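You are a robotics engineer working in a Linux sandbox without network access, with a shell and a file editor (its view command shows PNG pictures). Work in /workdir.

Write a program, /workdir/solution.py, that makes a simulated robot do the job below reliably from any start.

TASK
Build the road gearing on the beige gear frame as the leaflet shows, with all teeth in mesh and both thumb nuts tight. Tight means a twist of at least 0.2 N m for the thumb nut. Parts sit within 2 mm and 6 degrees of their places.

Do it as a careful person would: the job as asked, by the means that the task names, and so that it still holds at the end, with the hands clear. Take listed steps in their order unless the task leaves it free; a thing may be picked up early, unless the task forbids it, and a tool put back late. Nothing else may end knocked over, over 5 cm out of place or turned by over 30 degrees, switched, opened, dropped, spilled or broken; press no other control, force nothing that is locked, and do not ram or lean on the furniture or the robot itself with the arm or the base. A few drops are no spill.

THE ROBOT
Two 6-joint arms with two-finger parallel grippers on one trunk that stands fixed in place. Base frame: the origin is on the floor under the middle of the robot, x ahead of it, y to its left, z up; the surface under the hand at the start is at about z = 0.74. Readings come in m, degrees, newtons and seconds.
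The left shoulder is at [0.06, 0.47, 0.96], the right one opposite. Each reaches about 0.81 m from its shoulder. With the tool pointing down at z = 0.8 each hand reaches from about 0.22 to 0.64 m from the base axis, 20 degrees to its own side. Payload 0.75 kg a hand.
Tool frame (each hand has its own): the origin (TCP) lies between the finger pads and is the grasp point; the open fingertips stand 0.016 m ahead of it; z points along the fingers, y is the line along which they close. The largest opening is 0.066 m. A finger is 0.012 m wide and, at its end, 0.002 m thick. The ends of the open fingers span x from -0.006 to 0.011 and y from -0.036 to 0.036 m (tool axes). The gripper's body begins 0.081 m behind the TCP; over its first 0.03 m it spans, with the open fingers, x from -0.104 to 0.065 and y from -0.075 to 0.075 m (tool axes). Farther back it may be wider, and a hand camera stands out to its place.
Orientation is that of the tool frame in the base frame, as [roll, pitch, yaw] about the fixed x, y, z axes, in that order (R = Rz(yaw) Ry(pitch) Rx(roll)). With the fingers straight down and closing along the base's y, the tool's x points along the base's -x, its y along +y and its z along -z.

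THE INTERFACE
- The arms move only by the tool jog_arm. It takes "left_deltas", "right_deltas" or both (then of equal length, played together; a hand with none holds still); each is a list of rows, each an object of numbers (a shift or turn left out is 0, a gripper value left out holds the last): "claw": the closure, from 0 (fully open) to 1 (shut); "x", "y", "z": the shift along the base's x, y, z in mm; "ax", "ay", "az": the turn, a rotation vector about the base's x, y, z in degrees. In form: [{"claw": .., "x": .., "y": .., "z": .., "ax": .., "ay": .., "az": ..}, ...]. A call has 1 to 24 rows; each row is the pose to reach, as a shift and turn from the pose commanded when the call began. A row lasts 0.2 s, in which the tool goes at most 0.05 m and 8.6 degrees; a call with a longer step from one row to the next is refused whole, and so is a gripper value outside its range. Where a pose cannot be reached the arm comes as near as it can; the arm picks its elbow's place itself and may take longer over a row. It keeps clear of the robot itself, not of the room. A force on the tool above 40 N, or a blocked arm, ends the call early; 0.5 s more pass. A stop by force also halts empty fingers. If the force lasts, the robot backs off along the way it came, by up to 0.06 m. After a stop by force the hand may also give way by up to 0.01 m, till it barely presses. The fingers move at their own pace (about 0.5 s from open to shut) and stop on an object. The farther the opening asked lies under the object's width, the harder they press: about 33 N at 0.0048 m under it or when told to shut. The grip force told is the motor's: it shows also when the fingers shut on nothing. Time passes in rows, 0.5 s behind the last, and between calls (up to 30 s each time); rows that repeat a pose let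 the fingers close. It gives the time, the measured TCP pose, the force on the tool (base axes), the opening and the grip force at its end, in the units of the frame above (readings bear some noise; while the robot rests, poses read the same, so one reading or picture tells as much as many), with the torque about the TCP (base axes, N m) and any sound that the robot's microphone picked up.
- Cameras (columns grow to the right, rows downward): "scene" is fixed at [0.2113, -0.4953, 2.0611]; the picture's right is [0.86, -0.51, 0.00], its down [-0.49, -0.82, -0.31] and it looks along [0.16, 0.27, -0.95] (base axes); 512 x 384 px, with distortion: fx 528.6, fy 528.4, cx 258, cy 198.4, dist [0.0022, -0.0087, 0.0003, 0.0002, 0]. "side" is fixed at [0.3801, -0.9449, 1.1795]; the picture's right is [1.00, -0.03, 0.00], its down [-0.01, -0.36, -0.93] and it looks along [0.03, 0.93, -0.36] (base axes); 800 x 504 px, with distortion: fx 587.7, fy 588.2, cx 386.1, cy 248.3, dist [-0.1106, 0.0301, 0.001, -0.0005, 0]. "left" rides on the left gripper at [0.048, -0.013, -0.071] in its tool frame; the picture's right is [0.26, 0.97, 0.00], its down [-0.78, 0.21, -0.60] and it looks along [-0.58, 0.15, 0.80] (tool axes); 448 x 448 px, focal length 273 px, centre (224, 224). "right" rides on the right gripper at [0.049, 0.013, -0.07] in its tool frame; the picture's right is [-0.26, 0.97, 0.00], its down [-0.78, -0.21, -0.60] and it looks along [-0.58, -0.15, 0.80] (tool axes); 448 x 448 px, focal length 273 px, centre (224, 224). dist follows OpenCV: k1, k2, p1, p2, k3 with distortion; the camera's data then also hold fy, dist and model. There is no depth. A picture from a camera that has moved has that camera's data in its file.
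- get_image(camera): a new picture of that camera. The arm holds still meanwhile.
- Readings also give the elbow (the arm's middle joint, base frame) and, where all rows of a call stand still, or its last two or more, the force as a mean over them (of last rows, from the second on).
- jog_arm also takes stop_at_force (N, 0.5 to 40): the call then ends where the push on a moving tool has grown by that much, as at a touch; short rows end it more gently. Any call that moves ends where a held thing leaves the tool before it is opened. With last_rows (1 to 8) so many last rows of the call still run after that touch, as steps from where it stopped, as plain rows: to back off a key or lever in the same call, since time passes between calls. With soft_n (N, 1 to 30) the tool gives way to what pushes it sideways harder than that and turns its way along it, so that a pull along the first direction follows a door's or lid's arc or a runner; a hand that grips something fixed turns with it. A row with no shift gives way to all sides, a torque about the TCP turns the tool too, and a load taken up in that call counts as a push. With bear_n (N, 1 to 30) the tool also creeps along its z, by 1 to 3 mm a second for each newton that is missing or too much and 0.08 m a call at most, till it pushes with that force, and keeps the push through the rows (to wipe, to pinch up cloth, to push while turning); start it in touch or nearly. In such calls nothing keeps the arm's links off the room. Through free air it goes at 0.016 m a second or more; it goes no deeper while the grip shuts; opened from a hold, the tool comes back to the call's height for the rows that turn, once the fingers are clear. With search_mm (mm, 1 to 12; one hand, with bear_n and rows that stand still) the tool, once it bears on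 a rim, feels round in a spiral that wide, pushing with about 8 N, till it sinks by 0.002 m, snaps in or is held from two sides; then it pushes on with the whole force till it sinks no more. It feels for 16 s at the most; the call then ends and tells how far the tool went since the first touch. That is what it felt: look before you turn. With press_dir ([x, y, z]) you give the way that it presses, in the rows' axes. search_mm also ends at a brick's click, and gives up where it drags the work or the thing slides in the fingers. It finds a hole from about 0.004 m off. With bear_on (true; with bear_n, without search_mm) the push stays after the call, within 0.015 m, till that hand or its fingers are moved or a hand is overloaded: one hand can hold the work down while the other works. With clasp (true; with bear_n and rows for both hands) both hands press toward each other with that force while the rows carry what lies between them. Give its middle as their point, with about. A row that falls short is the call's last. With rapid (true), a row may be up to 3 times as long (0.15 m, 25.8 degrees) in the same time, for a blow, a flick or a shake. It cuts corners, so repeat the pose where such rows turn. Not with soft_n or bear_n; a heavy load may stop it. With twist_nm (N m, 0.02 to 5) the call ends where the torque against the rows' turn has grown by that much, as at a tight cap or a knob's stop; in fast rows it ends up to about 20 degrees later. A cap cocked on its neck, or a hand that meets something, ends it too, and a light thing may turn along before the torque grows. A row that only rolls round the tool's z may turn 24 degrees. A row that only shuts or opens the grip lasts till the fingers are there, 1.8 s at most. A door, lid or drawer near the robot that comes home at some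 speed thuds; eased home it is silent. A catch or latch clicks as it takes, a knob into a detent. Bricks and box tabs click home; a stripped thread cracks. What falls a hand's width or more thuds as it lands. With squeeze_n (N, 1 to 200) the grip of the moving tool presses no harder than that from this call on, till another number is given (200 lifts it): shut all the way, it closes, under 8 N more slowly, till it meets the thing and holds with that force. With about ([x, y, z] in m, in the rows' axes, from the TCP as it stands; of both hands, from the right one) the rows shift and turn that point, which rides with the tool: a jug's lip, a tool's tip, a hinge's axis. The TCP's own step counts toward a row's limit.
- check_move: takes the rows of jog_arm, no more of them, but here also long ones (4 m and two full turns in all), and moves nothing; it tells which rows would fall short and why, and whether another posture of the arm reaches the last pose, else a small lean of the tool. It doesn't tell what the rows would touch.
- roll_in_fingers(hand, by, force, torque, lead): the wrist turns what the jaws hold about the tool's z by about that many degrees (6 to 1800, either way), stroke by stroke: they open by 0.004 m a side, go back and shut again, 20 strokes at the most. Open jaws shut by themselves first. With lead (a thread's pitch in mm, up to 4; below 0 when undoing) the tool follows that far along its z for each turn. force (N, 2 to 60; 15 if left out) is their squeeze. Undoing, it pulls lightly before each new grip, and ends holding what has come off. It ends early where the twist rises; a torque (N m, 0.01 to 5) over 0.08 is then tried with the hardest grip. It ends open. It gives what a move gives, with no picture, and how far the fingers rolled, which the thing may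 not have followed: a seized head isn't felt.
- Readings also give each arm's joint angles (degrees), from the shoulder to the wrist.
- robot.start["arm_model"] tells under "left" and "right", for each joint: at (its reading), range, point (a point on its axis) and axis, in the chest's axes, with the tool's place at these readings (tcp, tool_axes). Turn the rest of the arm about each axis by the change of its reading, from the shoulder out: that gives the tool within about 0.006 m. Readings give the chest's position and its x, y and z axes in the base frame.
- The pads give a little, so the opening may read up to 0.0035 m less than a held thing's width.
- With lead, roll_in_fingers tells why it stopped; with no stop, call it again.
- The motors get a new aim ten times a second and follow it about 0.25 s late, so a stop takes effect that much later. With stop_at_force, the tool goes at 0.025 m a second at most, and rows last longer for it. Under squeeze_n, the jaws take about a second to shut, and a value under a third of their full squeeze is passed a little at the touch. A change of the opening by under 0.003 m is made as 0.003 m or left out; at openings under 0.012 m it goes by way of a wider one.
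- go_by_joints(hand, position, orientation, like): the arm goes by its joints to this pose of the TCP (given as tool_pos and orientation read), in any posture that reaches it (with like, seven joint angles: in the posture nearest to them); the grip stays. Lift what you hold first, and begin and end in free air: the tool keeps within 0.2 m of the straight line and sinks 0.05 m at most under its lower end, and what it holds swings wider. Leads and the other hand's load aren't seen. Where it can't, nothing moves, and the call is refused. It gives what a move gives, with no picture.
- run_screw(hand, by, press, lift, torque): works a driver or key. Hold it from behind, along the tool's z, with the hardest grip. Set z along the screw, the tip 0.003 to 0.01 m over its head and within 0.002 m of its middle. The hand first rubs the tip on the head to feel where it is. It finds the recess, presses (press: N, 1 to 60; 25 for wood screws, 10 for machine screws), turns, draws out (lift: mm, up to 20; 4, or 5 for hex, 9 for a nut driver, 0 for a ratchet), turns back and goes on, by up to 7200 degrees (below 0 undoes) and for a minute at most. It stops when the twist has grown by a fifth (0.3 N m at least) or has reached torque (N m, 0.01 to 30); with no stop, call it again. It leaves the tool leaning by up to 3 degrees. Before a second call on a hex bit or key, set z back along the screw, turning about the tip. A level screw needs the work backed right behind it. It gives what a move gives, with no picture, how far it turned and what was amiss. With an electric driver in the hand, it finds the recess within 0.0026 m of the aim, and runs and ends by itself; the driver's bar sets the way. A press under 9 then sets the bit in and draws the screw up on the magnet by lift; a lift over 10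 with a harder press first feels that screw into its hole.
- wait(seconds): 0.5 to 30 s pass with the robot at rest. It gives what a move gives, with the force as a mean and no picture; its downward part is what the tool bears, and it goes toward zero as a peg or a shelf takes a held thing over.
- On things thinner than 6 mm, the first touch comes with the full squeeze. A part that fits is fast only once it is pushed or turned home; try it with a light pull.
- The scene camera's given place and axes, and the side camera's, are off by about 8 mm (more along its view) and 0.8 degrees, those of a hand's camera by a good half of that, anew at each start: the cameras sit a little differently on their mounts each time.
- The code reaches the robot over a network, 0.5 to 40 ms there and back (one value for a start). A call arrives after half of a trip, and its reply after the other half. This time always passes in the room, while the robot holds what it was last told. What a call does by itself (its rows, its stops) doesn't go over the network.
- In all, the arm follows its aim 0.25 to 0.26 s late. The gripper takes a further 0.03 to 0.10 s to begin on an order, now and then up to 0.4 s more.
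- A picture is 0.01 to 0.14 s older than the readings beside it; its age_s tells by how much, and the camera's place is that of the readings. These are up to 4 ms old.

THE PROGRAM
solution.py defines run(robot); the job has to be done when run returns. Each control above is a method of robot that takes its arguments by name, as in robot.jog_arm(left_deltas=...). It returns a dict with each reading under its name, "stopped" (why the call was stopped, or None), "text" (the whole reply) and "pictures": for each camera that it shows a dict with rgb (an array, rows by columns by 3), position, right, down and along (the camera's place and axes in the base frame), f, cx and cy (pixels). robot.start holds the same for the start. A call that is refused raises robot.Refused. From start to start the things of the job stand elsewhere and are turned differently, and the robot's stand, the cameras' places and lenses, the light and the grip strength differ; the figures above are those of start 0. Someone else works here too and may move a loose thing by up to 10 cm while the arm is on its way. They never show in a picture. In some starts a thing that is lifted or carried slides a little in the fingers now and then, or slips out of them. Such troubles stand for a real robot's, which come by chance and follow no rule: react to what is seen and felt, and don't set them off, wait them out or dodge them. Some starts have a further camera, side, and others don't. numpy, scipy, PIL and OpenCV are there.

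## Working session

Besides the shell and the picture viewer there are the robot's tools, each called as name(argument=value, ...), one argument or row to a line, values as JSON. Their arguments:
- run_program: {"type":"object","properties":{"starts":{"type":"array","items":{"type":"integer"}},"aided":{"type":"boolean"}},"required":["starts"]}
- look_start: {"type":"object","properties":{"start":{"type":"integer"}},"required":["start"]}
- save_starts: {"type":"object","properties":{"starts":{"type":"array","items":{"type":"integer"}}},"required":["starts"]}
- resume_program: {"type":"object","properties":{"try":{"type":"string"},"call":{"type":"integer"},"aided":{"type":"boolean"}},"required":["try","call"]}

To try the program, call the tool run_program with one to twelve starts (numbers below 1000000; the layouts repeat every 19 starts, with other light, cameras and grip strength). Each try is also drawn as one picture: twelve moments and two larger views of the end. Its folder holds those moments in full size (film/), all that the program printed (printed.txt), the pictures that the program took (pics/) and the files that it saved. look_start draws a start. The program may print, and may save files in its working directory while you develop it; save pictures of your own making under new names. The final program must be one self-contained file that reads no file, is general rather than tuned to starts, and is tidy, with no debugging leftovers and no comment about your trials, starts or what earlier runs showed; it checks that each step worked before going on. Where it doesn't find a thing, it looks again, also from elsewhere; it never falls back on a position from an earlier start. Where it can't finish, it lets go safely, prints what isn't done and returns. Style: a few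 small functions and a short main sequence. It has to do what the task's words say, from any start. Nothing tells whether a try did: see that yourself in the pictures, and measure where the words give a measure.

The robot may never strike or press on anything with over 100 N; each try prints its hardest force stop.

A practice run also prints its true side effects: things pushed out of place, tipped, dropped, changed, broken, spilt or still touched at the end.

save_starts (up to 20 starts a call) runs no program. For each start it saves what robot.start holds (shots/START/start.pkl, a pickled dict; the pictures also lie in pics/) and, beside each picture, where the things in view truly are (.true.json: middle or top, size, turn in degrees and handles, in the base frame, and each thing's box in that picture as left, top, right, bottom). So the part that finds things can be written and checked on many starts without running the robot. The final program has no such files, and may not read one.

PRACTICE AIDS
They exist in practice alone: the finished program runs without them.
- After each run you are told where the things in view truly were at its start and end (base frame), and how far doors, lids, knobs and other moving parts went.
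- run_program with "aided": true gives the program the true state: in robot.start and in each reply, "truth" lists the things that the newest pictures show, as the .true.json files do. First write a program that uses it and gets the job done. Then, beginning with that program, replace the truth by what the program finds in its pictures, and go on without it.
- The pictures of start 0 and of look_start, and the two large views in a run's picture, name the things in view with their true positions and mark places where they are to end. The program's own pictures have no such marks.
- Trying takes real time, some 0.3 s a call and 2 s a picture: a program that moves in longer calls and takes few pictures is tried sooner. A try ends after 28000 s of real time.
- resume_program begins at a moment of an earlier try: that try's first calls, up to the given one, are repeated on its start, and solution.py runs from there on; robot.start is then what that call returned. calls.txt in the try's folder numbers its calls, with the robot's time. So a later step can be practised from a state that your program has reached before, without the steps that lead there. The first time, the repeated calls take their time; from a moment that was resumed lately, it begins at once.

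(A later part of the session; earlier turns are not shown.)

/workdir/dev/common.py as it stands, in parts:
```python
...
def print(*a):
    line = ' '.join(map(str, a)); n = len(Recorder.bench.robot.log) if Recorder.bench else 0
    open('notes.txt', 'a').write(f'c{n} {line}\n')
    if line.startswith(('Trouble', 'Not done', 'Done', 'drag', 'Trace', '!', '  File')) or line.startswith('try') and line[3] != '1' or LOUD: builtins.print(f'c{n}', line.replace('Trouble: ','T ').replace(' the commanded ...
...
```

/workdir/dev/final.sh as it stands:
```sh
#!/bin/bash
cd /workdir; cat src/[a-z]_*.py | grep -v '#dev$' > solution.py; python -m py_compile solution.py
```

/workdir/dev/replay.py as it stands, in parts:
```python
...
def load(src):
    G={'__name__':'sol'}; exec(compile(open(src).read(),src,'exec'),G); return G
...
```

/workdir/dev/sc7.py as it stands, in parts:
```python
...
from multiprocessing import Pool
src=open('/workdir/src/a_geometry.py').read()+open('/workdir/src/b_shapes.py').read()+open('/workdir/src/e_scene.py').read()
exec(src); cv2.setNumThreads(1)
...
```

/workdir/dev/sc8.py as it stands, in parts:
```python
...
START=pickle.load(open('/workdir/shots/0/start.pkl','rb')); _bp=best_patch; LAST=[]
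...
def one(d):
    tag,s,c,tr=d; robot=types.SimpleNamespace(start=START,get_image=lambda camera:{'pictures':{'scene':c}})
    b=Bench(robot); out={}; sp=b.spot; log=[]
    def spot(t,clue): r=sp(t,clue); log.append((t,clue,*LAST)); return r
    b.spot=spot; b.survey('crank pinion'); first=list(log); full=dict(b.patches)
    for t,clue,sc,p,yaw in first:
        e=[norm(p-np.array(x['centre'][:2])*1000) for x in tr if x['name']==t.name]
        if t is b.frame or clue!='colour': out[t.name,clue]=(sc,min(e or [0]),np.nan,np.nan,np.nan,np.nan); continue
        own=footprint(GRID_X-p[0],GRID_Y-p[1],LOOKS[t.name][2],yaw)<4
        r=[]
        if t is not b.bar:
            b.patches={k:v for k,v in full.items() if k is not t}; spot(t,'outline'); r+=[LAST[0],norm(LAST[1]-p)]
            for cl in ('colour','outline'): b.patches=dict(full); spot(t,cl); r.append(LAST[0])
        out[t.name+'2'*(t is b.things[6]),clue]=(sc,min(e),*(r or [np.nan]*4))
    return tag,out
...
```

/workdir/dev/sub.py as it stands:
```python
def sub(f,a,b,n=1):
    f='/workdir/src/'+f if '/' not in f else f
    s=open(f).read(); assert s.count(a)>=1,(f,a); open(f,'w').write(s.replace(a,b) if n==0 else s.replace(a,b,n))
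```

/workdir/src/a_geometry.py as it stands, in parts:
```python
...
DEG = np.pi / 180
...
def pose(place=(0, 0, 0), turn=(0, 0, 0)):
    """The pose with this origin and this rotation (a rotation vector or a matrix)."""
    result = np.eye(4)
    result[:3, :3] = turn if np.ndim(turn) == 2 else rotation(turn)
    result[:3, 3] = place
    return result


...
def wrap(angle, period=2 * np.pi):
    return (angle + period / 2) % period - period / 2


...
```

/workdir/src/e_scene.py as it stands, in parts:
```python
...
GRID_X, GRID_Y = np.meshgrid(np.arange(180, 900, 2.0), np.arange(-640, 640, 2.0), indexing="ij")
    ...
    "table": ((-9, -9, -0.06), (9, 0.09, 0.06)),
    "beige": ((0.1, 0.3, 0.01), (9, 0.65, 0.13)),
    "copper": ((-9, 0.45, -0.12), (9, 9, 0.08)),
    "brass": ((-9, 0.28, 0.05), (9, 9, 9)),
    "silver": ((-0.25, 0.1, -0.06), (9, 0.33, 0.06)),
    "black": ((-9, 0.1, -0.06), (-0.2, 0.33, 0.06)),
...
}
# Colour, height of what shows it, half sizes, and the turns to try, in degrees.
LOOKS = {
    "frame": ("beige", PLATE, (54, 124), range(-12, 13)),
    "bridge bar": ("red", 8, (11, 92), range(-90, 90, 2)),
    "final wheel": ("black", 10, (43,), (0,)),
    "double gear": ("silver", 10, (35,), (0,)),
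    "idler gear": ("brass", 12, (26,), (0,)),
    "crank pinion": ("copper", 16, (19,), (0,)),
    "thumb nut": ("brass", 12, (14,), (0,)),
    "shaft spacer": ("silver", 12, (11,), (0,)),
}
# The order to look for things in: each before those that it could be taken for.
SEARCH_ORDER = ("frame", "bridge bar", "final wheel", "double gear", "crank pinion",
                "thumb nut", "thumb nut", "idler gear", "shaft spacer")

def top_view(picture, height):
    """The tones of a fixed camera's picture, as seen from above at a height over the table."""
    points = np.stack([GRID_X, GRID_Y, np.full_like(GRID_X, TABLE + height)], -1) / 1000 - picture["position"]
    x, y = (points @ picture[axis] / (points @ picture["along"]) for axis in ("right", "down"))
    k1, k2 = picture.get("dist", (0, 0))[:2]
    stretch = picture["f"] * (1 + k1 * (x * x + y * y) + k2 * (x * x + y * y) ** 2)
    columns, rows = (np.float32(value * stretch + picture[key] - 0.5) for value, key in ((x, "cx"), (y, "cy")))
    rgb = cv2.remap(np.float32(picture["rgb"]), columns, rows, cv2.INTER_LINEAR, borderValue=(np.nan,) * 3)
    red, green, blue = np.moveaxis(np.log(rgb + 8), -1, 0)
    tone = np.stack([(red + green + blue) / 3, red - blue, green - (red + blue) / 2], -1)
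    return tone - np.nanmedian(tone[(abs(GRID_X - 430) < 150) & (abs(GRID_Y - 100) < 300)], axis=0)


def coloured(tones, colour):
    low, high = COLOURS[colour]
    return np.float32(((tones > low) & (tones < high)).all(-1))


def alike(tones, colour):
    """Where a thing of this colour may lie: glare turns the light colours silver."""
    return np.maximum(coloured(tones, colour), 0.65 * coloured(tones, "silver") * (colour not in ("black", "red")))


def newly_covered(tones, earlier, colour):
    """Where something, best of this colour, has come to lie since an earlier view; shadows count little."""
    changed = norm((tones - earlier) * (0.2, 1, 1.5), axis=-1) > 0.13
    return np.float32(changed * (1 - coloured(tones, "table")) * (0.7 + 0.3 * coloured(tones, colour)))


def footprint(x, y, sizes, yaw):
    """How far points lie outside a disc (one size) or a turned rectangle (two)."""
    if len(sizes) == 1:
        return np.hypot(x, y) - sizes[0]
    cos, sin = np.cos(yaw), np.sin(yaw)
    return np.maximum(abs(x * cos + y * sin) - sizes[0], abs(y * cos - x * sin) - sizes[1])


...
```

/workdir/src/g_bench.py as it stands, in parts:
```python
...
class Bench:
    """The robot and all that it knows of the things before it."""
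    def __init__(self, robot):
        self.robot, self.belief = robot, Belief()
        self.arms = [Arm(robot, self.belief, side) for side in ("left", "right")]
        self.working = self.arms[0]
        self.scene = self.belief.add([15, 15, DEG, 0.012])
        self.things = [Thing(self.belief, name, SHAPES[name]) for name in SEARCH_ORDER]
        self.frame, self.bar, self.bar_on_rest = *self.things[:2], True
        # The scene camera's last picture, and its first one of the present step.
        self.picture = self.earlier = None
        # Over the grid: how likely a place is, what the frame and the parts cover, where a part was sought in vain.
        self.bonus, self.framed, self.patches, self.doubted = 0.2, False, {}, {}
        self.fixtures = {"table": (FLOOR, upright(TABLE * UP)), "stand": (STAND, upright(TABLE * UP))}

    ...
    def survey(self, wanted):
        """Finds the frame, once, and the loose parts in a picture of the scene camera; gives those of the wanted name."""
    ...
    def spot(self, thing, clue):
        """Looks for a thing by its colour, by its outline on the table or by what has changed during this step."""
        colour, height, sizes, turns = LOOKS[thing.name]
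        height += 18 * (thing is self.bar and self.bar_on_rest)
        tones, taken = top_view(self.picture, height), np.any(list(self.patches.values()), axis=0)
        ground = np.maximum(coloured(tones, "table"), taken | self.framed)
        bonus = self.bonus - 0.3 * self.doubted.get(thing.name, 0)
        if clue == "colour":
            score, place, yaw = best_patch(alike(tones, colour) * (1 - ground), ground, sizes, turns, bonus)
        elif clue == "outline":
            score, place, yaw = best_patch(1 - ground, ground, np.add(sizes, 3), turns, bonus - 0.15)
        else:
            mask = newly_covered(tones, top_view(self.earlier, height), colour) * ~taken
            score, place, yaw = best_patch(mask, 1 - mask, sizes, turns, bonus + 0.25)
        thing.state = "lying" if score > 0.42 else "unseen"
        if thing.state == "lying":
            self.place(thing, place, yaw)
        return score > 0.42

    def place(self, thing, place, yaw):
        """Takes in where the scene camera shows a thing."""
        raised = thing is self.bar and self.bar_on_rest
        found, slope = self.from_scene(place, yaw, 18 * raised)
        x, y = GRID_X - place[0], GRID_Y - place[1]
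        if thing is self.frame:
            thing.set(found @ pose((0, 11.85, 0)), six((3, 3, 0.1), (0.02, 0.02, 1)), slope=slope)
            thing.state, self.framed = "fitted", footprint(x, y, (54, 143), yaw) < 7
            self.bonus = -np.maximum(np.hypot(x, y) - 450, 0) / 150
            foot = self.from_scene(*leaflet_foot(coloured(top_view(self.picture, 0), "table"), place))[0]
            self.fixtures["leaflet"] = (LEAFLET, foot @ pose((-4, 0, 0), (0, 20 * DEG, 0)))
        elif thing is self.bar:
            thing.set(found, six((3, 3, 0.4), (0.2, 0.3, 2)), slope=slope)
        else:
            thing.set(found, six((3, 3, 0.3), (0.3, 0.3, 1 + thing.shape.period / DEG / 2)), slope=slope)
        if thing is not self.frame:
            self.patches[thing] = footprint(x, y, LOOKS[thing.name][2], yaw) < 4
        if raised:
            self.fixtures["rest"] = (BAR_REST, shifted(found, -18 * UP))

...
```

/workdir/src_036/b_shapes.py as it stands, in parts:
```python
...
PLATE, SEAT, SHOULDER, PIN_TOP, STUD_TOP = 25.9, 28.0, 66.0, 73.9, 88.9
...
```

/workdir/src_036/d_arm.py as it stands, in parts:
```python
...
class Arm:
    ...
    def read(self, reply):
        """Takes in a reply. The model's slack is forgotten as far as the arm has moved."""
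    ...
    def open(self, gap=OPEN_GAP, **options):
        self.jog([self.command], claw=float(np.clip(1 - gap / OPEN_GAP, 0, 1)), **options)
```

run_program(
  starts=[105,241,213,251,298,260,203,231,243,269,256,217],
  aided=true,
)

```text
start 105: the program ran to its end; ended at 497 s after 356 calls; force stops 0; side effects: none; picture: runs/043_start105/film.png
truly, at the start (base frame, m): crank pinion middle [0.652, 0.24, 0.759], turned -77.0 degrees; idler gear middle [0.508, 0.324, 0.759], turned 176.0 degrees; double gear middle [0.402, 0.21, 0.759], turned 90.0 degrees; shaft spacer middle [0.467, 0.015, 0.747], turned -80.0 degrees; final wheel middle [0.4, -0.234, 0.752], turned -176.0 degrees; bridge bar middle [0.301, -0.077, 0.762], turned -94.0 degrees; thumb nut middle [0.384, 0.035, 0.747], turned 27.0 degrees; thumb nut middle [0.416, -0.062, 0.747], turned 65.0 degrees; bar rest middle [0.301, -0.077, 0.749], turned -94.0 degrees
truly, at the end (base frame, m): crank pinion middle [0.556, 0.092, 0.787], turned -93.0 degrees; idler gear middle [0.556, 0.05, 0.787], turned 172.0 degrees; double gear middle [0.556, -0.011, 0.787], turned 168.0 degrees; shaft spacer middle [0.556, -0.068, 0.775], turned -57.0 degrees; final wheel middle [0.556, -0.068, 0.794], turned 152.0 degrees; bridge bar middle [0.557, 0.011, 0.811], turned -90.0 degrees; thumb nut middle [0.556, 0.093, 0.827], turned 34.0 degrees; thumb nut middle [0.556, -0.069, 0.827], turned 55.0 degrees; leaflet middle [0.761, -0.043, 0.873], turned -84.0 degrees; bar rest middle [0.302, -0.077, 0.749], turned -94.0 degrees; valve spindle middle [0.577, 0.578, 0.765], turned -90.0 degrees; spindle rest middle [0.576, 0.575, 0.753], turned -90.0 degrees
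c356 Done 0

start 241: the program ran to its end; ended at 448 s after 220 calls; force stops 0; side effects: none; picture: runs/043_start241/film.png
truly, at the start (base frame, m): crank pinion middle [0.445, 0.021, 0.759], turned -174.0 degrees; idler gear middle [0.466, 0.293, 0.759], turned 154.0 degrees; double gear middle [0.34, 0.233, 0.759], turned -139.0 degrees; shaft spacer middle [0.449, 0.136, 0.747], turned 100.0 degrees; final wheel middle [0.457, -0.203, 0.752], turned 120.0 degrees; bridge bar middle [0.337, -0.046, 0.762], turned -102.0 degrees; thumb nut middle [0.609, 0.182, 0.747], turned 14.0 degrees; thumb nut middle [0.518, 0.2, 0.747], turned -155.0 degrees; bar rest middle [0.337, -0.046, 0.749], turned -102.0 degrees
truly, at the end (base frame, m): crank pinion middle [0.556, 0.092, 0.787], turned -156.0 degrees; idler gear middle [0.556, 0.05, 0.787], turned 163.0 degrees; double gear middle [0.556, -0.011, 0.787], turned -58.0 degrees; shaft spacer middle [0.449, 0.136, 0.747], turned 100.0 degrees; final wheel middle [0.457, -0.203, 0.752], turned 120.0 degrees; bridge bar middle [0.337, -0.046, 0.762], turned -102.0 degrees; thumb nut middle [0.609, 0.182, 0.747], turned 14.0 degrees; thumb nut middle [0.518, 0.2, 0.747], turned -155.0 degrees; valve spindle middle [0.577, 0.578, 0.765], turned -90.0 degrees; spindle rest middle [0.576, 0.575, 0.753], turned -90.0 degrees
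c152 T the shaft spacer is not where the scene camera showed it
c162 T the shaft spacer is not where the scene camera showed it
c173 T the shaft spacer is not where the scene camera showed it
c184 T the shaft spacer is not where the scene camera showed it
c194 T the shaft spacer is not where the scene camera showed it
c205 T the shaft spacer is not where the scene camera showed it
c216 T the shaft spacer is not where the scene camera showed it
c220 Not done 5

start 213: the program ran to its end; ended at 493 s after 243 calls; force stops 0; side effects: none; picture: runs/043_start213/film.png
truly, at the start (base frame, m): crank pinion middle [0.425, -0.017, 0.759], turned 91.0 degrees; idler gear middle [0.347, 0.102, 0.759], turned 176.0 degrees; double gear middle [0.365, 0.298, 0.759], turned -175.0 degrees; shaft spacer middle [0.372, -0.178, 0.747], turned 156.0 degrees; final wheel middle [0.289, -0.264, 0.752], turned 80.0 degrees; bridge bar middle [0.292, -0.088, 0.762], turned -90.0 degrees; thumb nut middle [0.543, 0.241, 0.747], turned -71.0 degrees; thumb nut middle [0.401, -0.243, 0.747], turned 180.0 degrees; bar rest middle [0.292, -0.088, 0.749], turned -90.0 degrees
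truly, at the end (base frame, m): crank pinion middle [0.506, 0.043, 0.787], turned 87.0 degrees; idler gear middle [0.506, 0.0, 0.787], turned 173.0 degrees; double gear middle [0.506, -0.061, 0.787], turned -116.0 degrees; shaft spacer middle [0.372, -0.178, 0.747], turned 156.0 degrees; final wheel middle [0.289, -0.264, 0.752], turned 80.0 degrees; bridge bar middle [0.292, -0.088, 0.762], turned -90.0 degrees; thumb nut middle [0.543, 0.241, 0.747], turned -71.0 degrees; thumb nut middle [0.401, -0.243, 0.747], turned 180.0 degrees; valve spindle middle [0.527, 0.528, 0.765], turned -90.0 degrees; spindle rest middle [0.526, 0.525, 0.753], turned -90.0 degrees
c25 T the crank pinion is not where the scene camera showed it
c174 T the shaft spacer is not where the scene camera showed it
c184 T the shaft spacer is not where the scene camera showed it
c195 T the shaft spacer is not where the scene camera showed it
c206 T the shaft spacer is not where the scene camera showed it
c217 T the shaft spacer is not where the scene camera showed it
c227 T the shaft spacer is not where the scene camera showed it
c238 T the shaft spacer is not where the scene camera showed it
c243 Not done 5

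start 251: the program ran to its end; ended at 431 s after 229 calls; force stops 0; side effects: none; picture: runs/043_start251/film.png
truly, at the start (base frame, m): crank pinion middle [0.425, -0.017, 0.759], turned 91.0 degrees; idler gear middle [0.347, 0.101, 0.759], turned 176.0 degrees; double gear middle [0.365, 0.298, 0.759], turned -175.0 degrees; shaft spacer middle [0.372, -0.178, 0.747], turned 156.0 degrees; final wheel middle [0.289, -0.264, 0.752], turned 80.0 degrees; bridge bar middle [0.292, -0.088, 0.762], turned -90.0 degrees; thumb nut middle [0.543, 0.24, 0.747], turned -71.0 degrees; thumb nut middle [0.401, -0.243, 0.747], turned 180.0 degrees; bar rest middle [0.292, -0.088, 0.749], turned -90.0 degrees
truly, at the end (base frame, m): crank pinion middle [0.506, 0.043, 0.787], turned 74.0 degrees; idler gear middle [0.506, 0.0, 0.787], turned 166.0 degrees; double gear middle [0.506, -0.061, 0.787], turned -112.0 degrees; shaft spacer middle [0.372, -0.178, 0.747], turned 156.0 degrees; final wheel middle [0.289, -0.264, 0.752], turned 80.0 degrees; bridge bar middle [0.292, -0.088, 0.762], turned -90.0 degrees; thumb nut middle [0.543, 0.24, 0.747], turned -71.0 degrees; thumb nut middle [0.401, -0.243, 0.747], turned 180.0 degrees; valve spindle middle [0.527, 0.528, 0.765], turned -90.0 degrees; spindle rest middle [0.526, 0.525, 0.753], turned -90.0 degrees; green cylinder middle [0.596, 0.796, 0.805], turned -90.0 degrees
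c168 T the shaft spacer is not where the scene camera showed it
c179 T the shaft spacer is not where the scene camera showed it
c189 T the shaft spacer is not where the scene camera showed it
c196 T the shaft spacer is nowhere to be seen
c203 T the shaft spacer is not where the scene camera showed it
c214 T the shaft spacer is not where the scene camera showed it
c224 T the shaft spacer is not where the scene camera showed it
c229 Not done 5

start 298: the program ran to its end; ended at 609 s after 407 calls; force stops 0; side effects: none; picture: runs/043_start298/film.png
truly, at the start (base frame, m): crank pinion middle [0.445, 0.021, 0.759], turned -174.0 degrees; idler gear middle [0.466, 0.293, 0.759], turned 154.0 degrees; double gear middle [0.34, 0.233, 0.759], turned -139.0 degrees; shaft spacer middle [0.449, 0.136, 0.747], turned 100.0 degrees; final wheel middle [0.457, -0.203, 0.752], turned 120.0 degrees; bridge bar middle [0.337, -0.046, 0.762], turned -102.0 degrees; thumb nut middle [0.609, 0.182, 0.747], turned 14.0 degrees; thumb nut middle [0.518, 0.2, 0.747], turned -155.0 degrees; bar rest middle [0.337, -0.046, 0.749], turned -102.0 degrees
truly, at the end (base frame, m): crank pinion middle [0.556, 0.093, 0.787], turned -168.0 degrees; idler gear middle [0.556, 0.05, 0.787], turned 154.0 degrees; double gear middle [0.556, -0.011, 0.787], turned -64.0 degrees; shaft spacer middle [0.556, -0.068, 0.775], turned 108.0 degrees; final wheel middle [0.556, -0.068, 0.794], turned 170.0 degrees; bridge bar middle [0.557, 0.012, 0.811], turned -90.0 degrees; thumb nut middle [0.556, -0.068, 0.827], turned -57.0 degrees; thumb nut middle [0.556, 0.093, 0.827], turned -162.0 degrees; bar rest middle [0.337, -0.046, 0.749], turned -102.0 degrees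; leaflet middle [0.794, 0.027, 0.873], turned -75.0 degrees; valve spindle middle [0.577, 0.578, 0.765], turned -90.0 degrees; spindle rest middle [0.576, 0.575, 0.753], turned -90.0 degrees
c407 Done 0

start 260: the program ran to its end; ended at 638 s after 411 calls; force stops 0; side effects: none; picture: runs/043_start260/film.png
truly, at the start (base frame, m): crank pinion middle [0.445, 0.021, 0.759], turned -174.0 degrees; idler gear middle [0.466, 0.293, 0.759], turned 154.0 degrees; double gear middle [0.34, 0.233, 0.759], turned -139.0 degrees; shaft spacer middle [0.449, 0.136, 0.747], turned 100.0 degrees; final wheel middle [0.457, -0.203, 0.752], turned 120.0 degrees; bridge bar middle [0.337, -0.046, 0.762], turned -102.0 degrees; thumb nut middle [0.609, 0.182, 0.747], turned 14.0 degrees; thumb nut middle [0.518, 0.2, 0.747], turned -155.0 degrees; bar rest middle [0.337, -0.046, 0.749], turned -102.0 degrees
truly, at the end (base frame, m): crank pinion middle [0.556, 0.092, 0.787], turned -158.0 degrees; idler gear middle [0.556, 0.05, 0.787], turned -123.0 degrees; double gear middle [0.556, -0.011, 0.787], turned -58.0 degrees; shaft spacer middle [0.556, -0.068, 0.775], turned 109.0 degrees; final wheel middle [0.556, -0.068, 0.794], turned 159.0 degrees; bridge bar middle [0.557, 0.012, 0.811], turned -90.0 degrees; thumb nut middle [0.556, -0.069, 0.827], turned -55.0 degrees; thumb nut middle [0.556, 0.093, 0.827], turned -160.0 degrees; bar rest middle [0.338, -0.046, 0.749], turned -102.0 degrees; leaflet middle [0.794, 0.027, 0.873], turned -75.0 degrees; valve spindle middle [0.577, 0.578, 0.765], turned -90.0 degrees; spindle rest middle [0.576, 0.575, 0.753], turned -90.0 degrees
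c25 T the crank pinion is not where the scene camera showed it
c411 Done 0

start 203: the program ran to its end; ended at 767 s after 466 calls; force stops 0; side effects: none; picture: runs/043_start203/film.png
truly, at the start (base frame, m): crank pinion middle [0.445, 0.021, 0.759], turned -174.0 degrees; idler gear middle [0.466, 0.293, 0.759], turned 154.0 degrees; double gear middle [0.34, 0.233, 0.759], turned -139.0 degrees; shaft spacer middle [0.449, 0.136, 0.747], turned 100.0 degrees; final wheel middle [0.457, -0.203, 0.752], turned 120.0 degrees; bridge bar middle [0.337, -0.046, 0.762], turned -102.0 degrees; thumb nut middle [0.609, 0.182, 0.747], turned 14.0 degrees; thumb nut middle [0.518, 0.2, 0.747], turned -155.0 degrees; bar rest middle [0.337, -0.046, 0.749], turned -102.0 degrees
truly, at the end (base frame, m): crank pinion middle [0.556, 0.093, 0.787], turned -159.0 degrees; idler gear middle [0.556, 0.049, 0.787], turned -123.0 degrees; double gear middle [0.556, -0.011, 0.787], turned -58.0 degrees; shaft spacer middle [0.556, -0.068, 0.775], turned 125.0 degrees; final wheel middle [0.556, -0.068, 0.794], turned 157.0 degrees; bridge bar middle [0.556, 0.012, 0.811], turned -90.0 degrees; thumb nut middle [0.556, 0.093, 0.827], turned -3.0 degrees; thumb nut middle [0.556, -0.069, 0.827], turned 70.0 degrees; bar rest middle [0.336, -0.046, 0.749], turned -102.0 degrees; leaflet middle [0.794, 0.027, 0.873], turned -75.0 degrees; valve spindle middle [0.577, 0.578, 0.765], turned -90.0 degrees; spindle rest middle [0.576, 0.575, 0.753], turned -90.0 degrees
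c335 T the left  row 1 (left hand): the held thing left the tool;
c466 Done 0

start 231: the program ran to its end; ended at 568 s after 395 calls; force stops 0; side effects: none; picture: runs/043_start231/film.png
truly, at the start (base frame, m): crank pinion middle [0.362, 0.307, 0.759], turned 3.0 degrees; idler gear middle [0.526, 0.163, 0.759], turned -2.0 degrees; double gear middle [0.466, 0.302, 0.759], turned 166.0 degrees; shaft spacer middle [0.414, -0.228, 0.747], turned -133.0 degrees; final wheel middle [0.514, -0.26, 0.752], turned 3.0 degrees; bridge bar middle [0.284, -0.154, 0.762], turned -97.0 degrees; thumb nut middle [0.399, 0.198, 0.747], turned -100.0 degrees; thumb nut middle [0.367, 0.108, 0.747], turned -54.0 degrees; bar rest middle [0.284, -0.154, 0.749], turned -97.0 degrees
truly, at the end (base frame, m): crank pinion middle [0.506, 0.042, 0.787], turned -61.0 degrees; idler gear middle [0.506, 0.0, 0.787], turned -82.0 degrees; double gear middle [0.506, -0.061, 0.787], turned 66.0 degrees; shaft spacer middle [0.506, -0.119, 0.775], turned -66.0 degrees; final wheel middle [0.506, -0.119, 0.794], turned 19.0 degrees; bridge bar middle [0.506, -0.038, 0.811], turned -90.0 degrees; thumb nut middle [0.506, -0.119, 0.827], turned -153.0 degrees; thumb nut middle [0.506, 0.043, 0.827], turned -69.0 degrees; leaflet middle [0.734, -0.06, 0.873], turned -88.0 degrees; bar rest middle [0.284, -0.154, 0.749], turned -97.0 degrees; valve spindle middle [0.527, 0.528, 0.765], turned -90.0 degrees; spindle rest middle [0.526, 0.525, 0.753], turned -90.0 degrees
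c33 T the left  row 5 (left hand): the held thing left the tool;
c395 Done 0

start 243: the program ran to its end; ended at 596 s after 412 calls; force stops 0; side effects: none; picture: runs/043_start243/film.png
truly, at the start (base frame, m): crank pinion middle [0.427, 0.035, 0.759], turned 111.0 degrees; idler gear middle [0.526, 0.193, 0.759], turned 32.0 degrees; double gear middle [0.344, 0.2, 0.759], turned 27.0 degrees; shaft spacer middle [0.384, -0.03, 0.747], turned -81.0 degrees; final wheel middle [0.382, -0.267, 0.752], turned -165.0 degrees; bridge bar middle [0.292, -0.001, 0.762], turned -101.0 degrees; thumb nut middle [0.565, -0.277, 0.747], turned 118.0 degrees; thumb nut middle [0.423, -0.088, 0.747], turned -161.0 degrees; bar rest middle [0.292, -0.001, 0.749], turned -101.0 degrees
truly, at the end (base frame, m): crank pinion middle [0.506, 0.042, 0.787], turned 87.0 degrees; idler gear middle [0.506, -0.001, 0.787], turned 13.0 degrees; double gear middle [0.506, -0.061, 0.787], turned -81.0 degrees; shaft spacer middle [0.506, -0.118, 0.775], turned -47.0 degrees; final wheel middle [0.506, -0.118, 0.794], turned -141.0 degrees; bridge bar middle [0.507, -0.037, 0.811], turned -90.0 degrees; thumb nut middle [0.506, 0.043, 0.827], turned 177.0 degrees; thumb nut middle [0.506, -0.119, 0.827], turned -136.0 degrees; leaflet middle [0.742, -0.045, 0.873], turned -91.0 degrees; bar rest middle [0.292, -0.001, 0.749], turned -101.0 degrees; valve spindle middle [0.527, 0.528, 0.765], turned -90.0 degrees; spindle rest middle [0.526, 0.525, 0.753], turned -90.0 degrees
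c122 T the left  row 9 (left hand): the held thing left the tool;
c148 T the double gear is no longer where it was
c168 T the double gear has left the fingers
c412 Done 0

start 269: the program ran to its end; ended at 584 s after 405 calls; force stops 0; side effects: none; picture: runs/043_start269/film.png
truly, at the start (base frame, m): crank pinion middle [0.362, 0.307, 0.759], turned 3.0 degrees; idler gear middle [0.526, 0.163, 0.759], turned -2.0 degrees; double gear middle [0.466, 0.302, 0.759], turned 166.0 degrees; shaft spacer middle [0.414, -0.228, 0.747], turned -133.0 degrees; final wheel middle [0.514, -0.26, 0.752], turned 3.0 degrees; bridge bar middle [0.284, -0.154, 0.762], turned -97.0 degrees; thumb nut middle [0.399, 0.198, 0.747], turned -100.0 degrees; thumb nut middle [0.367, 0.108, 0.747], turned -54.0 degrees; valve spindle middle [0.527, 0.528, 0.765], turned -90.0 degrees; bar rest middle [0.284, -0.154, 0.749], turned -97.0 degrees; spindle rest middle [0.526, 0.525, 0.753], turned -90.0 degrees; cylinder oiler middle [0.646, 0.51, 0.759], turned -90.0 degrees
truly, at the end (base frame, m): crank pinion middle [0.506, 0.042, 0.787], turned -60.0 degrees; idler gear middle [0.506, 0.0, 0.787], turned -85.0 degrees; double gear middle [0.506, -0.061, 0.787], turned 68.0 degrees; shaft spacer middle [0.506, -0.118, 0.775], turned -73.0 degrees; final wheel middle [0.506, -0.118, 0.794], turned 8.0 degrees; bridge bar middle [0.506, -0.039, 0.811], turned -90.0 degrees; thumb nut middle [0.506, -0.119, 0.827], turned -153.0 degrees; thumb nut middle [0.506, 0.043, 0.827], turned -72.0 degrees; leaflet middle [0.734, -0.06, 0.873], turned -88.0 degrees; bar rest middle [0.285, -0.154, 0.749], turned -97.0 degrees; valve spindle middle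 [0.527, 0.528, 0.765], turned -90.0 degrees; spindle rest middle [0.526, 0.525, 0.753], turned -90.0 degrees
c34 T the left  row 5 (left hand): the held thing left the tool;
c405 Done 0

start 256: the program ran to its end; ended at 608 s after 417 calls; force stops 0; side effects: none; picture: runs/043_start256/film.png
truly, at the start (base frame, m): crank pinion middle [0.497, -0.21, 0.759], turned -126.0 degrees; idler gear middle [0.506, 0.279, 0.759], turned -90.0 degrees; double gear middle [0.308, 0.362, 0.759], turned 103.0 degrees; shaft spacer middle [0.402, -0.04, 0.747], turned -62.0 degrees; final wheel middle [0.318, -0.209, 0.752], turned -83.0 degrees; bridge bar middle [0.297, 0.022, 0.762], turned -108.0 degrees; thumb nut middle [0.285, 0.224, 0.747], turned 145.0 degrees; thumb nut middle [0.607, -0.265, 0.747], turned 8.0 degrees; bar rest middle [0.297, 0.022, 0.749], turned -108.0 degrees
truly, at the end (base frame, m): crank pinion middle [0.506, 0.093, 0.787], turned -85.0 degrees; idler gear middle [0.506, 0.05, 0.787], turned -120.0 degrees; double gear middle [0.506, -0.011, 0.787], turned 170.0 degrees; shaft spacer middle [0.506, -0.068, 0.775], turned -38.0 degrees; final wheel middle [0.506, -0.068, 0.794], turned -102.0 degrees; bridge bar middle [0.507, 0.012, 0.811], turned -90.0 degrees; thumb nut middle [0.506, 0.093, 0.827], turned -170.0 degrees; thumb nut middle [0.506, -0.068, 0.827], turned 34.0 degrees; bar rest middle [0.297, 0.022, 0.749], turned -108.0 degrees; leaflet middle [0.746, 0.069, 0.873], turned -103.0 degrees; valve spindle middle [0.527, 0.578, 0.765], turned -90.0 degrees; spindle rest middle [0.526, 0.575, 0.753], turned -90.0 degrees
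c160 T the left  row 5 (left hand): the held thing left the tool;
c417 Done 0

start 217: the program ran to its end; ended at 585 s after 413 calls; force stops 0; side effects: none; picture: runs/043_start217/film.png
truly, at the start (base frame, m): crank pinion middle [0.375, 0.147, 0.759], turned -137.0 degrees; idler gear middle [0.362, 0.257, 0.759], turned -72.0 degrees; double gear middle [0.375, -0.066, 0.759], turned -13.0 degrees; shaft spacer middle [0.498, -0.234, 0.747], turned 142.0 degrees; final wheel middle [0.306, -0.253, 0.752], turned -30.0 degrees; bridge bar middle [0.291, -0.085, 0.762], turned -90.0 degrees; thumb nut middle [0.405, -0.149, 0.747], turned 152.0 degrees; thumb nut middle [0.352, 0.035, 0.747], turned 178.0 degrees; bar rest middle [0.291, -0.085, 0.749], turned -90.0 degrees; leaflet middle [0.708, 0.034, 0.873], turned -105.0 degrees
truly, at the end (base frame, m): crank pinion middle [0.506, 0.043, 0.787], turned -170.0 degrees; idler gear middle [0.506, 0.0, 0.787], turned -150.0 degrees; double gear middle [0.506, -0.06, 0.787], turned -29.0 degrees; shaft spacer middle [0.506, -0.118, 0.775], turned -177.0 degrees; final wheel middle [0.506, -0.118, 0.794], turned -64.0 degrees; bridge bar middle [0.507, -0.037, 0.811], turned -90.0 degrees; thumb nut middle [0.506, -0.118, 0.827], turned 160.0 degrees; thumb nut middle [0.506, 0.043, 0.827], turned 177.0 degrees; leaflet middle [0.708, 0.034, 0.873], turned -105.0 degrees; bar rest middle [0.292, -0.085, 0.749], turned -90.0 degrees; valve spindle middle [0.527, 0.528, 0.765], turned -90.0 degrees; spindle rest middle [0.526, 0.525, 0.753], turned -90.0 degrees
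c78 T the left  row 14 (left hand): the held thing left the tool;
c282 T the bridge bar has left the fingers
c301 T the bridge bar has left the fingers
c413 Done 0
```

```bash
cd /workdir && dev/final.sh && cat > dev/sc10.py <<'E'
exec(open('/workdir/dev/sc8.py').read().split('def one')[0])
import json
T=[]
for run in sys.argv[1:]:
    L=pickle.load(open(glob.glob(f'/workdir/runs/{run}')[0]+'/log.pkl','rb'))[1]
    r=[r for n,k,r in L if n=='get_image' and k['camera']=='scene'][0]; c=r['pictures']['scene']; c['rgb']=cv2.imdecode(c['rgb'],1)
    b=Bench(types.SimpleNamespace(start=START,get_image=lambda camera:{'pictures':{'scene':c}})); sp=b.spot; log=[]
    def spot(t,clue): x=sp(t,clue); log.append((t,clue,*LAST)); return x
    b.spot=spot; b.survey('crank pinion'); m=top_view(c,12)
    for t,clue,sc,p,yaw in log:
        if t.name in('thumb nut','shaft spacer'): print(run,t.name,clue,'%.2f'%sc,min(r['truth'],key=lambda x:norm(p-np.array(x['centre'][:2])*1000))['name'],p.round())
    rgb=np.uint8(np.clip(np.nan_to_num(128+110*np.stack([m[...,0]-m[...,1]/2-m[...,2]/3,m[...,0]+m[...,2]*2/3,m[...,0]+m[...,1]/2-m[...,2]/3],-1)),0,255))
    row=[]
    for t,clue,sc,p,yaw in log:
        if t.name in('thumb nut','shaft spacer') and clue=='colour':
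            i,j=int((p[0]-180)/2),int((p[1]+640)/2); w=np.s_[i-14:i+15,j-14:j+15]
            row+=[cv2.resize(x,(145,145),interpolation=0) for x in (rgb[w],np.uint8(255*np.stack([coloured(m,'silver'),coloured(m,'brass'),coloured(m,'black')],-1))[w])]
    T.append(np.hstack(row))
cv2.imwrite('/workdir/v/a.png',np.vstack(T))
E
python dev/sc10.py 043_start241 043_start213 043_start251 043_start298 043_start105
```

```text
043_start241 thumb nut colour 0.69 thumb nut [524. 191.]
043_start241 thumb nut colour 0.54 shaft spacer [456. 130.]
043_start241 shaft spacer colour 0.41 thumb nut [621. 177.]
043_start241 shaft spacer outline 0.51 thumb nut [615. 175.]
043_start213 thumb nut colour 0.90 thumb nut [ 410. -237.]
043_start213 thumb nut colour 0.52 shaft spacer [ 381. -173.]
043_start213 shaft spacer colour 0.45 thumb nut [557. 247.]
043_start251 thumb nut colour 0.91 thumb nut [ 398. -245.]
043_start251 thumb nut colour 0.51 shaft spacer [ 371. -181.]
043_start251 shaft spacer colour 0.40 thumb nut [547. 239.]
043_start251 shaft spacer outline 0.40 thumb nut [540. 236.]
043_start298 thumb nut colour 0.87 thumb nut [524. 203.]
043_start298 thumb nut colour 0.57 thumb nut [617. 186.]
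043_start298 shaft spacer colour 0.88 shaft spacer [454. 138.]
043_start105 thumb nut colour 0.82 thumb nut [445. -47.]
043_start105 thumb nut colour 0.72 thumb nut [411.  52.]
043_start105 shaft spacer colour 0.48 shaft spacer [497.  32.]
```

View /workdir/v/a.png

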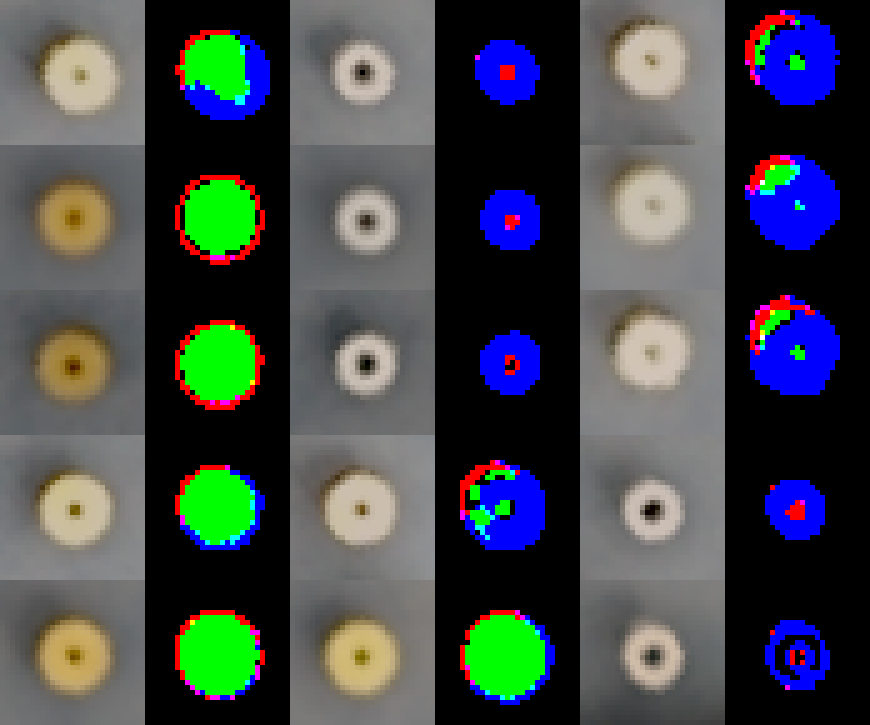

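```bash
cd /workdir && python - <<'E'
exec(open('dev/sub.py').read())
s=open('src/e_scene.py').read()
a=s.index('def alike('); b=s.index('def newly_covered(')
s=s[:a]+s[b:]
a=s.index('# The order to look for'); b=s.index('\n\ndef top_view')
s=s[:a]+s[b:]
s=s.replace('''    "idler gear": ("brass", 12, (26,), (0,)),
    "crank pinion": ("copper", 16, (19,), (0,)),
    "thumb nut": ("brass", 12, (14,), (0,)),
    "shaft spacer": ("silver", 12, (11,), (0,)),
''','''    "crank pinion": ("copper", 16, (19,), (0,)),
    "shaft spacer": ("silver", 12, (11,), (0,)),
    "thumb nut": ("brass", 12, (14,), (0,)),
    "idler gear": ("brass", 12, (26,), (0,)),
''').replace('"silver": ((-0.25, 0.1, -0.06), (9, 0.33, 0.06))','"silver": ((-0.25, 0.1, -0.06), (9, 0.42, 0.06))')
s=s.replace("# Colour, height of what shows it, half sizes, and the turns to try, in degrees.","# In the order of the search: colour, height of what shows it, half sizes, and the turns to try, in degrees.")
open('src/e_scene.py','w').write(s)
sub('g_bench.py','alike(tones, colour)','coloured(tones, colour)')
sub('g_bench.py','for name in SEARCH_ORDER]','for name in LOOKS for _ in range(1 + (name == "thumb nut"))]')
sub('dev/sc8.py',"t is b.things[6]","t is b.things[7]")
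E
sed -n 1,32p src/e_scene.py | tail -22; python dev/sc4.py | cut -c1-20; python dev/sc8.py | tail -20
cat > dev/sc11.py <<'E'
exec(open('/workdir/dev/sc8.py').read().split('def one')[0])
def one(d):
    tag,s,c,tr=d; b=Bench(types.SimpleNamespace(start=START,get_image=lambda camera:{'pictures':{'scene':c}})); b.survey('crank pinion')
    P=np.array([t.pose[:2,3] for t in b.things[1:]]); Q=np.array([min([np.array(x['centre'][:2])*1000 for x in tr if x['name']==t.name],key=lambda q:norm(q-t.pose[:2,3])) for t in b.things[1:]])
    M=cv2.estimateAffinePartial2D(P,Q,method=cv2.LMEDS)[0]; m=top_view(c,PLATE); T=coloured(m,'table'); B=coloured(m,'beige'); out=[]
    for mask,sizes in ((B,(54,124)),(1-T,(55,143)),((B+1-T)/2,(54,143))):
        sc,p,yaw=_bp(mask,T,sizes,range(-12,13),0.); p=M@np.r_[p,1]
        out+=[sc,*wrap(p-(506,0),50),yaw/DEG+np.degrees(np.arctan2(M[1,0],M[0,0]))]
    return out
if __name__=='__main__':
    D=[d for d in pickle.load(open('/workdir/dev/scenes.pkl','rb')) if d[0][0]=='r']; R=np.array(Pool(2).map(one,D)); np.set_printoptions(precision=2,suppress=True,linewidth=200)
    print(len(R)); print(np.percentile(R,[0,10,50,90,100],axis=0))
E
python dev/sc11.py
```

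```text
    "black": ((-9, 0.1, -0.06), (-0.2, 0.33, 0.06)),
    "red": ((-9, 0.5, -9), (9, 9, -0.16)),
}
# In the order of the search: colour, height of what shows it, half sizes, and the turns to try, in degrees.
LOOKS = {
    "frame": ("beige", PLATE, (54, 124), range(-12, 13)),
    "bridge bar": ("red", 8, (11, 92), range(-90, 90, 2)),
    "final wheel": ("black", 10, (43,), (0,)),
    "double gear": ("silver", 10, (35,), (0,)),
    "crank pinion": ("copper", 16, (19,), (0,)),
    "shaft spacer": ("silver", 12, (11,), (0,)),
    "thumb nut": ("brass", 12, (14,), (0,)),
    "idler gear": ("brass", 12, (26,), (0,)),
}


def top_view(picture, height):
    """The tones of a fixed camera's picture, as seen from above at a height over the table."""
    points = np.stack([GRID_X, GRID_Y, np.full_like(GRID_X, TABLE + height)], -1) / 1000 - picture["position"]
    x, y = (points @ picture[axis] / (points @ picture["along"]) for axis in ("right", "down"))
    k1, k2 = picture.get("dist", (0, 0))[:2]
    stretch = picture["f"] * (1 + k1 * (x * x + y * y) + k2 * (x * x + y * y) ** 2)
170 ['r298', 'r269',
('frame', 'colour') 51 score [0.72 0.77 0.85] err 0 | outline [nan nan nan] off nan | false colour nan outline nan
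('bridge bar', 'colour') 51 score [0.59 0.6  0.62] err 34 | outline [nan nan nan] off nan | false colour nan outline nan
('final wheel', 'colour') 51 score [0.83 0.87 0.9 ] err 32 | outline [0.6  0.63 0.66] off 4 | false colour 0.38 outline 0.12
('double gear', 'colour') 51 score [0.83 0.87 0.92] err 38 | outline [0.75 0.78 0.81] off 2 | false colour 0.41 outline 0.16
('crank pinion', 'colour') 51 score [0.58 0.7  0.8 ] err 34 | outline [0.57 0.66 0.82] off 3 | false colour 0.19 outline 0.28
('shaft spacer', 'colour') 51 score [0.64 0.83 0.87] err 34 | outline [0.54 0.64 0.75] off 2 | false colour 0.70 outline 0.48
('thumb nut', 'colour') 51 score [0.74 0.86 0.9 ] err 32 | outline [0.76 0.81 0.85] off 4 | false colour 0.43 outline 0.37
('thumb nut2', 'colour') 51 score [0.27 0.48 0.84] err 327 | outline [0.59 0.81 0.84] off 329 | false colour 0.43 outline 0.37
('idler gear', 'colour') 51 score [0.37 0.64 0.84] err 38 | outline [0.59 0.7  0.82] off 6 | false colour 0.26 outline 0.20
('thumb nut', 'outline') 5 score [0.81 0.81 0.83] err 9 | outline [nan nan nan] off nan | false colour nan outline nan
('idler gear', 'outline') 1 score [0.62 0.62 0.62] err 34 | outline [nan nan nan] off nan | false colour nan outline nan
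51
[[  0.52  -2.09 -21.41  -1.25   0.54 -14.75  -5.14  -2.46   0.56  -2.72  -5.15  -1.25]
 [  0.57  -0.43  -3.82  -0.66   0.65  -2.76  -1.64  -0.63   0.67  -1.22  -1.48  -0.66]
 [  0.65   0.32   1.97  -0.07   0.78  -0.42   0.58  -0.12   0.76  -0.1    0.42  -0.07]
 [  0.71   1.    16.58   0.57   0.87   0.45   4.91   0.46   0.84   0.57   4.91   0.57]
 [  0.75   1.66  24.31   0.95   0.91   2.11  17.12   0.99   0.87   0.81   7.34   0.95]]
```

```bash
cd /workdir && python - <<'E'
exec(open('dev/sub.py').read())
sub('dev/sc11.py',"((B,(54,124)),(1-T,(55,143)),((B+1-T)/2,(54,143)))","[(np.float32(((m>lo)&(m<(9,0.65,0.13))).all(-1)),(54,143)) for lo in ((-9,0.2,-0.02),(-0.2,0.25,-0.02),(-0.2,0.18,-0.02))]")
E
python dev/sc11.py
```

```text
51
[[ 0.63 -2.72 -4.17 -1.25  0.67 -2.73 -4.17 -1.25  0.66 -2.73 -4.17 -1.25]
 [ 0.72 -1.3  -1.9  -0.66  0.78 -0.49 -1.9  -0.66  0.77 -0.43 -1.9  -0.66]
 [ 0.85 -0.22  0.31 -0.07  0.85  0.43  0.34 -0.07  0.86  0.49  0.34 -0.07]
 [ 0.92  0.68  4.91  0.57  0.9   1.12  4.23  0.57  0.91  1.34  4.03  0.57]
 [ 0.94  1.72  6.76  0.95  0.94  1.72  6.75  0.95  0.94  2.11  7.33  0.95]]
```

```bash
cd /workdir && python - <<'E'
exec(open('dev/sub.py').read())
sub('e_scene.py','"beige": ((0.1, 0.3, 0.01), (9, 0.65, 0.13))','"beige": ((-0.2, 0.2, -0.02), (9, 0.65, 0.13))')
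sub('e_scene.py','PLATE, (54, 124)','PLATE, (54, 143)')
sub('g_bench.py','self.doubted = 0.2,','self.doubted = 0.0,')
sub('g_bench.py','bonus - 0.15)','bonus - 0.1)')
sub('g_bench.py','bonus + 0.25)','bonus + 0.33)')
sub('g_bench.py','''        thing.state = "lying" if score > 0.42 else "unseen"
        if thing.state == "lying":
            self.place(thing, place, yaw)
        return score > 0.42
''','''        thing.state = "lying" if score > 0.5 else "unseen"
        if thing.state == "lying":
            self.take_in(thing, place, yaw)
        return thing.state != "unseen"
''')
sub('g_bench.py','''    def place(self, thing, place, yaw):
        """Takes in where the scene camera shows a thing."""''','''    def take_in(self, thing, place, yaw):
        """Puts a thing where the scene camera shows it."""''')
sub('g_bench.py','''        x, y = GRID_X - place[0], GRID_Y - place[1]
        if thing is self.frame:''','''        x, y = GRID_X - place[0], GRID_Y - place[1]
        outside = footprint(x, y, LOOKS[thing.name][2], yaw)
        if thing is self.frame:''')
sub('g_bench.py','footprint(x, y, (54, 143), yaw) < 7','outside < 7')
sub('g_bench.py','self.patches[thing] = footprint(x, y, LOOKS[thing.name][2], yaw) < 4','self.patches[thing] = outside < 4')
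E
python dev/sc8.py | tail -20; dev/final.sh
```

```text
('frame', 'colour') 51 score [0.66 0.78 0.86] err 0 | outline [nan nan nan] off nan | false colour nan outline nan
('bridge bar', 'colour') 51 score [0.59 0.6  0.62] err 34 | outline [nan nan nan] off nan | false colour nan outline nan
('final wheel', 'colour') 51 score [0.83 0.87 0.9 ] err 32 | outline [0.65 0.68 0.71] off 4 | false colour 0.38 outline 0.17
('double gear', 'colour') 51 score [0.83 0.87 0.92] err 38 | outline [0.8  0.83 0.86] off 2 | false colour 0.41 outline 0.21
('crank pinion', 'colour') 51 score [0.53 0.7  0.8 ] err 34 | outline [0.51 0.68 0.87] off 3 | false colour 0.19 outline 0.41
('shaft spacer', 'colour') 51 score [0.64 0.83 0.87] err 34 | outline [0.59 0.69 0.8 ] off 2 | false colour 0.48 outline 0.62
('thumb nut', 'colour') 51 score [0.74 0.86 0.9 ] err 32 | outline [0.81 0.86 0.9 ] off 4 | false colour 0.43 outline 0.51
('thumb nut2', 'colour') 51 score [0.27 0.48 0.84] err 327 | outline [0.64 0.86 0.89] off 329 | false colour 0.43 outline 0.51
('idler gear', 'colour') 51 score [0.37 0.64 0.84] err 38 | outline [0.64 0.75 0.87] off 6 | false colour 0.26 outline 0.25
('thumb nut', 'outline') 6 score [0.86 0.86 0.88] err 9 | outline [nan nan nan] off nan | false colour nan outline nan
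('idler gear', 'outline') 2 score [0.67 0.69 0.77] err 34 | outline [nan nan nan] off nan | false colour nan outline nan
```

```bash
cd /workdir && python - <<'E'
exec(open('dev/sub.py').read())
sub('g_bench.py','''        outside = footprint(x, y, LOOKS[thing.name][2], yaw)
''','''        patch = footprint(x, y, LOOKS[thing.name][2], yaw) < 4
''')
sub('g_bench.py','"fitted", outside < 7','"fitted", patch')
sub('g_bench.py','self.patches[thing] = outside < 4','self.patches[thing] = patch')
E
python dev/sc8.py | tail -20; dev/final.sh
```

```text
('frame', 'colour') 51 score [0.66 0.78 0.86] err 0 | outline [nan nan nan] off nan | false colour nan outline nan
('bridge bar', 'colour') 51 score [0.59 0.6  0.62] err 34 | outline [nan nan nan] off nan | false colour nan outline nan
('final wheel', 'colour') 51 score [0.83 0.87 0.91] err 32 | outline [0.65 0.68 0.71] off 4 | false colour 0.38 outline 0.17
('double gear', 'colour') 51 score [0.83 0.87 0.92] err 38 | outline [0.8  0.83 0.86] off 2 | false colour 0.41 outline 0.21
('crank pinion', 'colour') 51 score [0.58 0.7  0.8 ] err 34 | outline [0.62 0.71 0.87] off 3 | false colour 0.19 outline 0.41
('shaft spacer', 'colour') 51 score [0.64 0.83 0.87] err 34 | outline [0.59 0.69 0.8 ] off 2 | false colour 0.48 outline 0.62
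('thumb nut', 'colour') 51 score [0.74 0.86 0.9 ] err 32 | outline [0.81 0.86 0.9 ] off 4 | false colour 0.43 outline 0.51
('thumb nut2', 'colour') 51 score [0.27 0.48 0.84] err 327 | outline [0.64 0.83 0.89] off 329 | false colour 0.43 outline 0.51
('idler gear', 'colour') 51 score [0.37 0.64 0.84] err 38 | outline [0.64 0.74 0.87] off 6 | false colour 0.26 outline 0.25
('thumb nut', 'outline') 6 score [0.86 0.86 0.88] err 9 | outline [nan nan nan] off nan | false colour nan outline nan
('idler gear', 'outline') 2 score [0.67 0.69 0.77] err 34 | outline [nan nan nan] off nan | false colour nan outline nan
```

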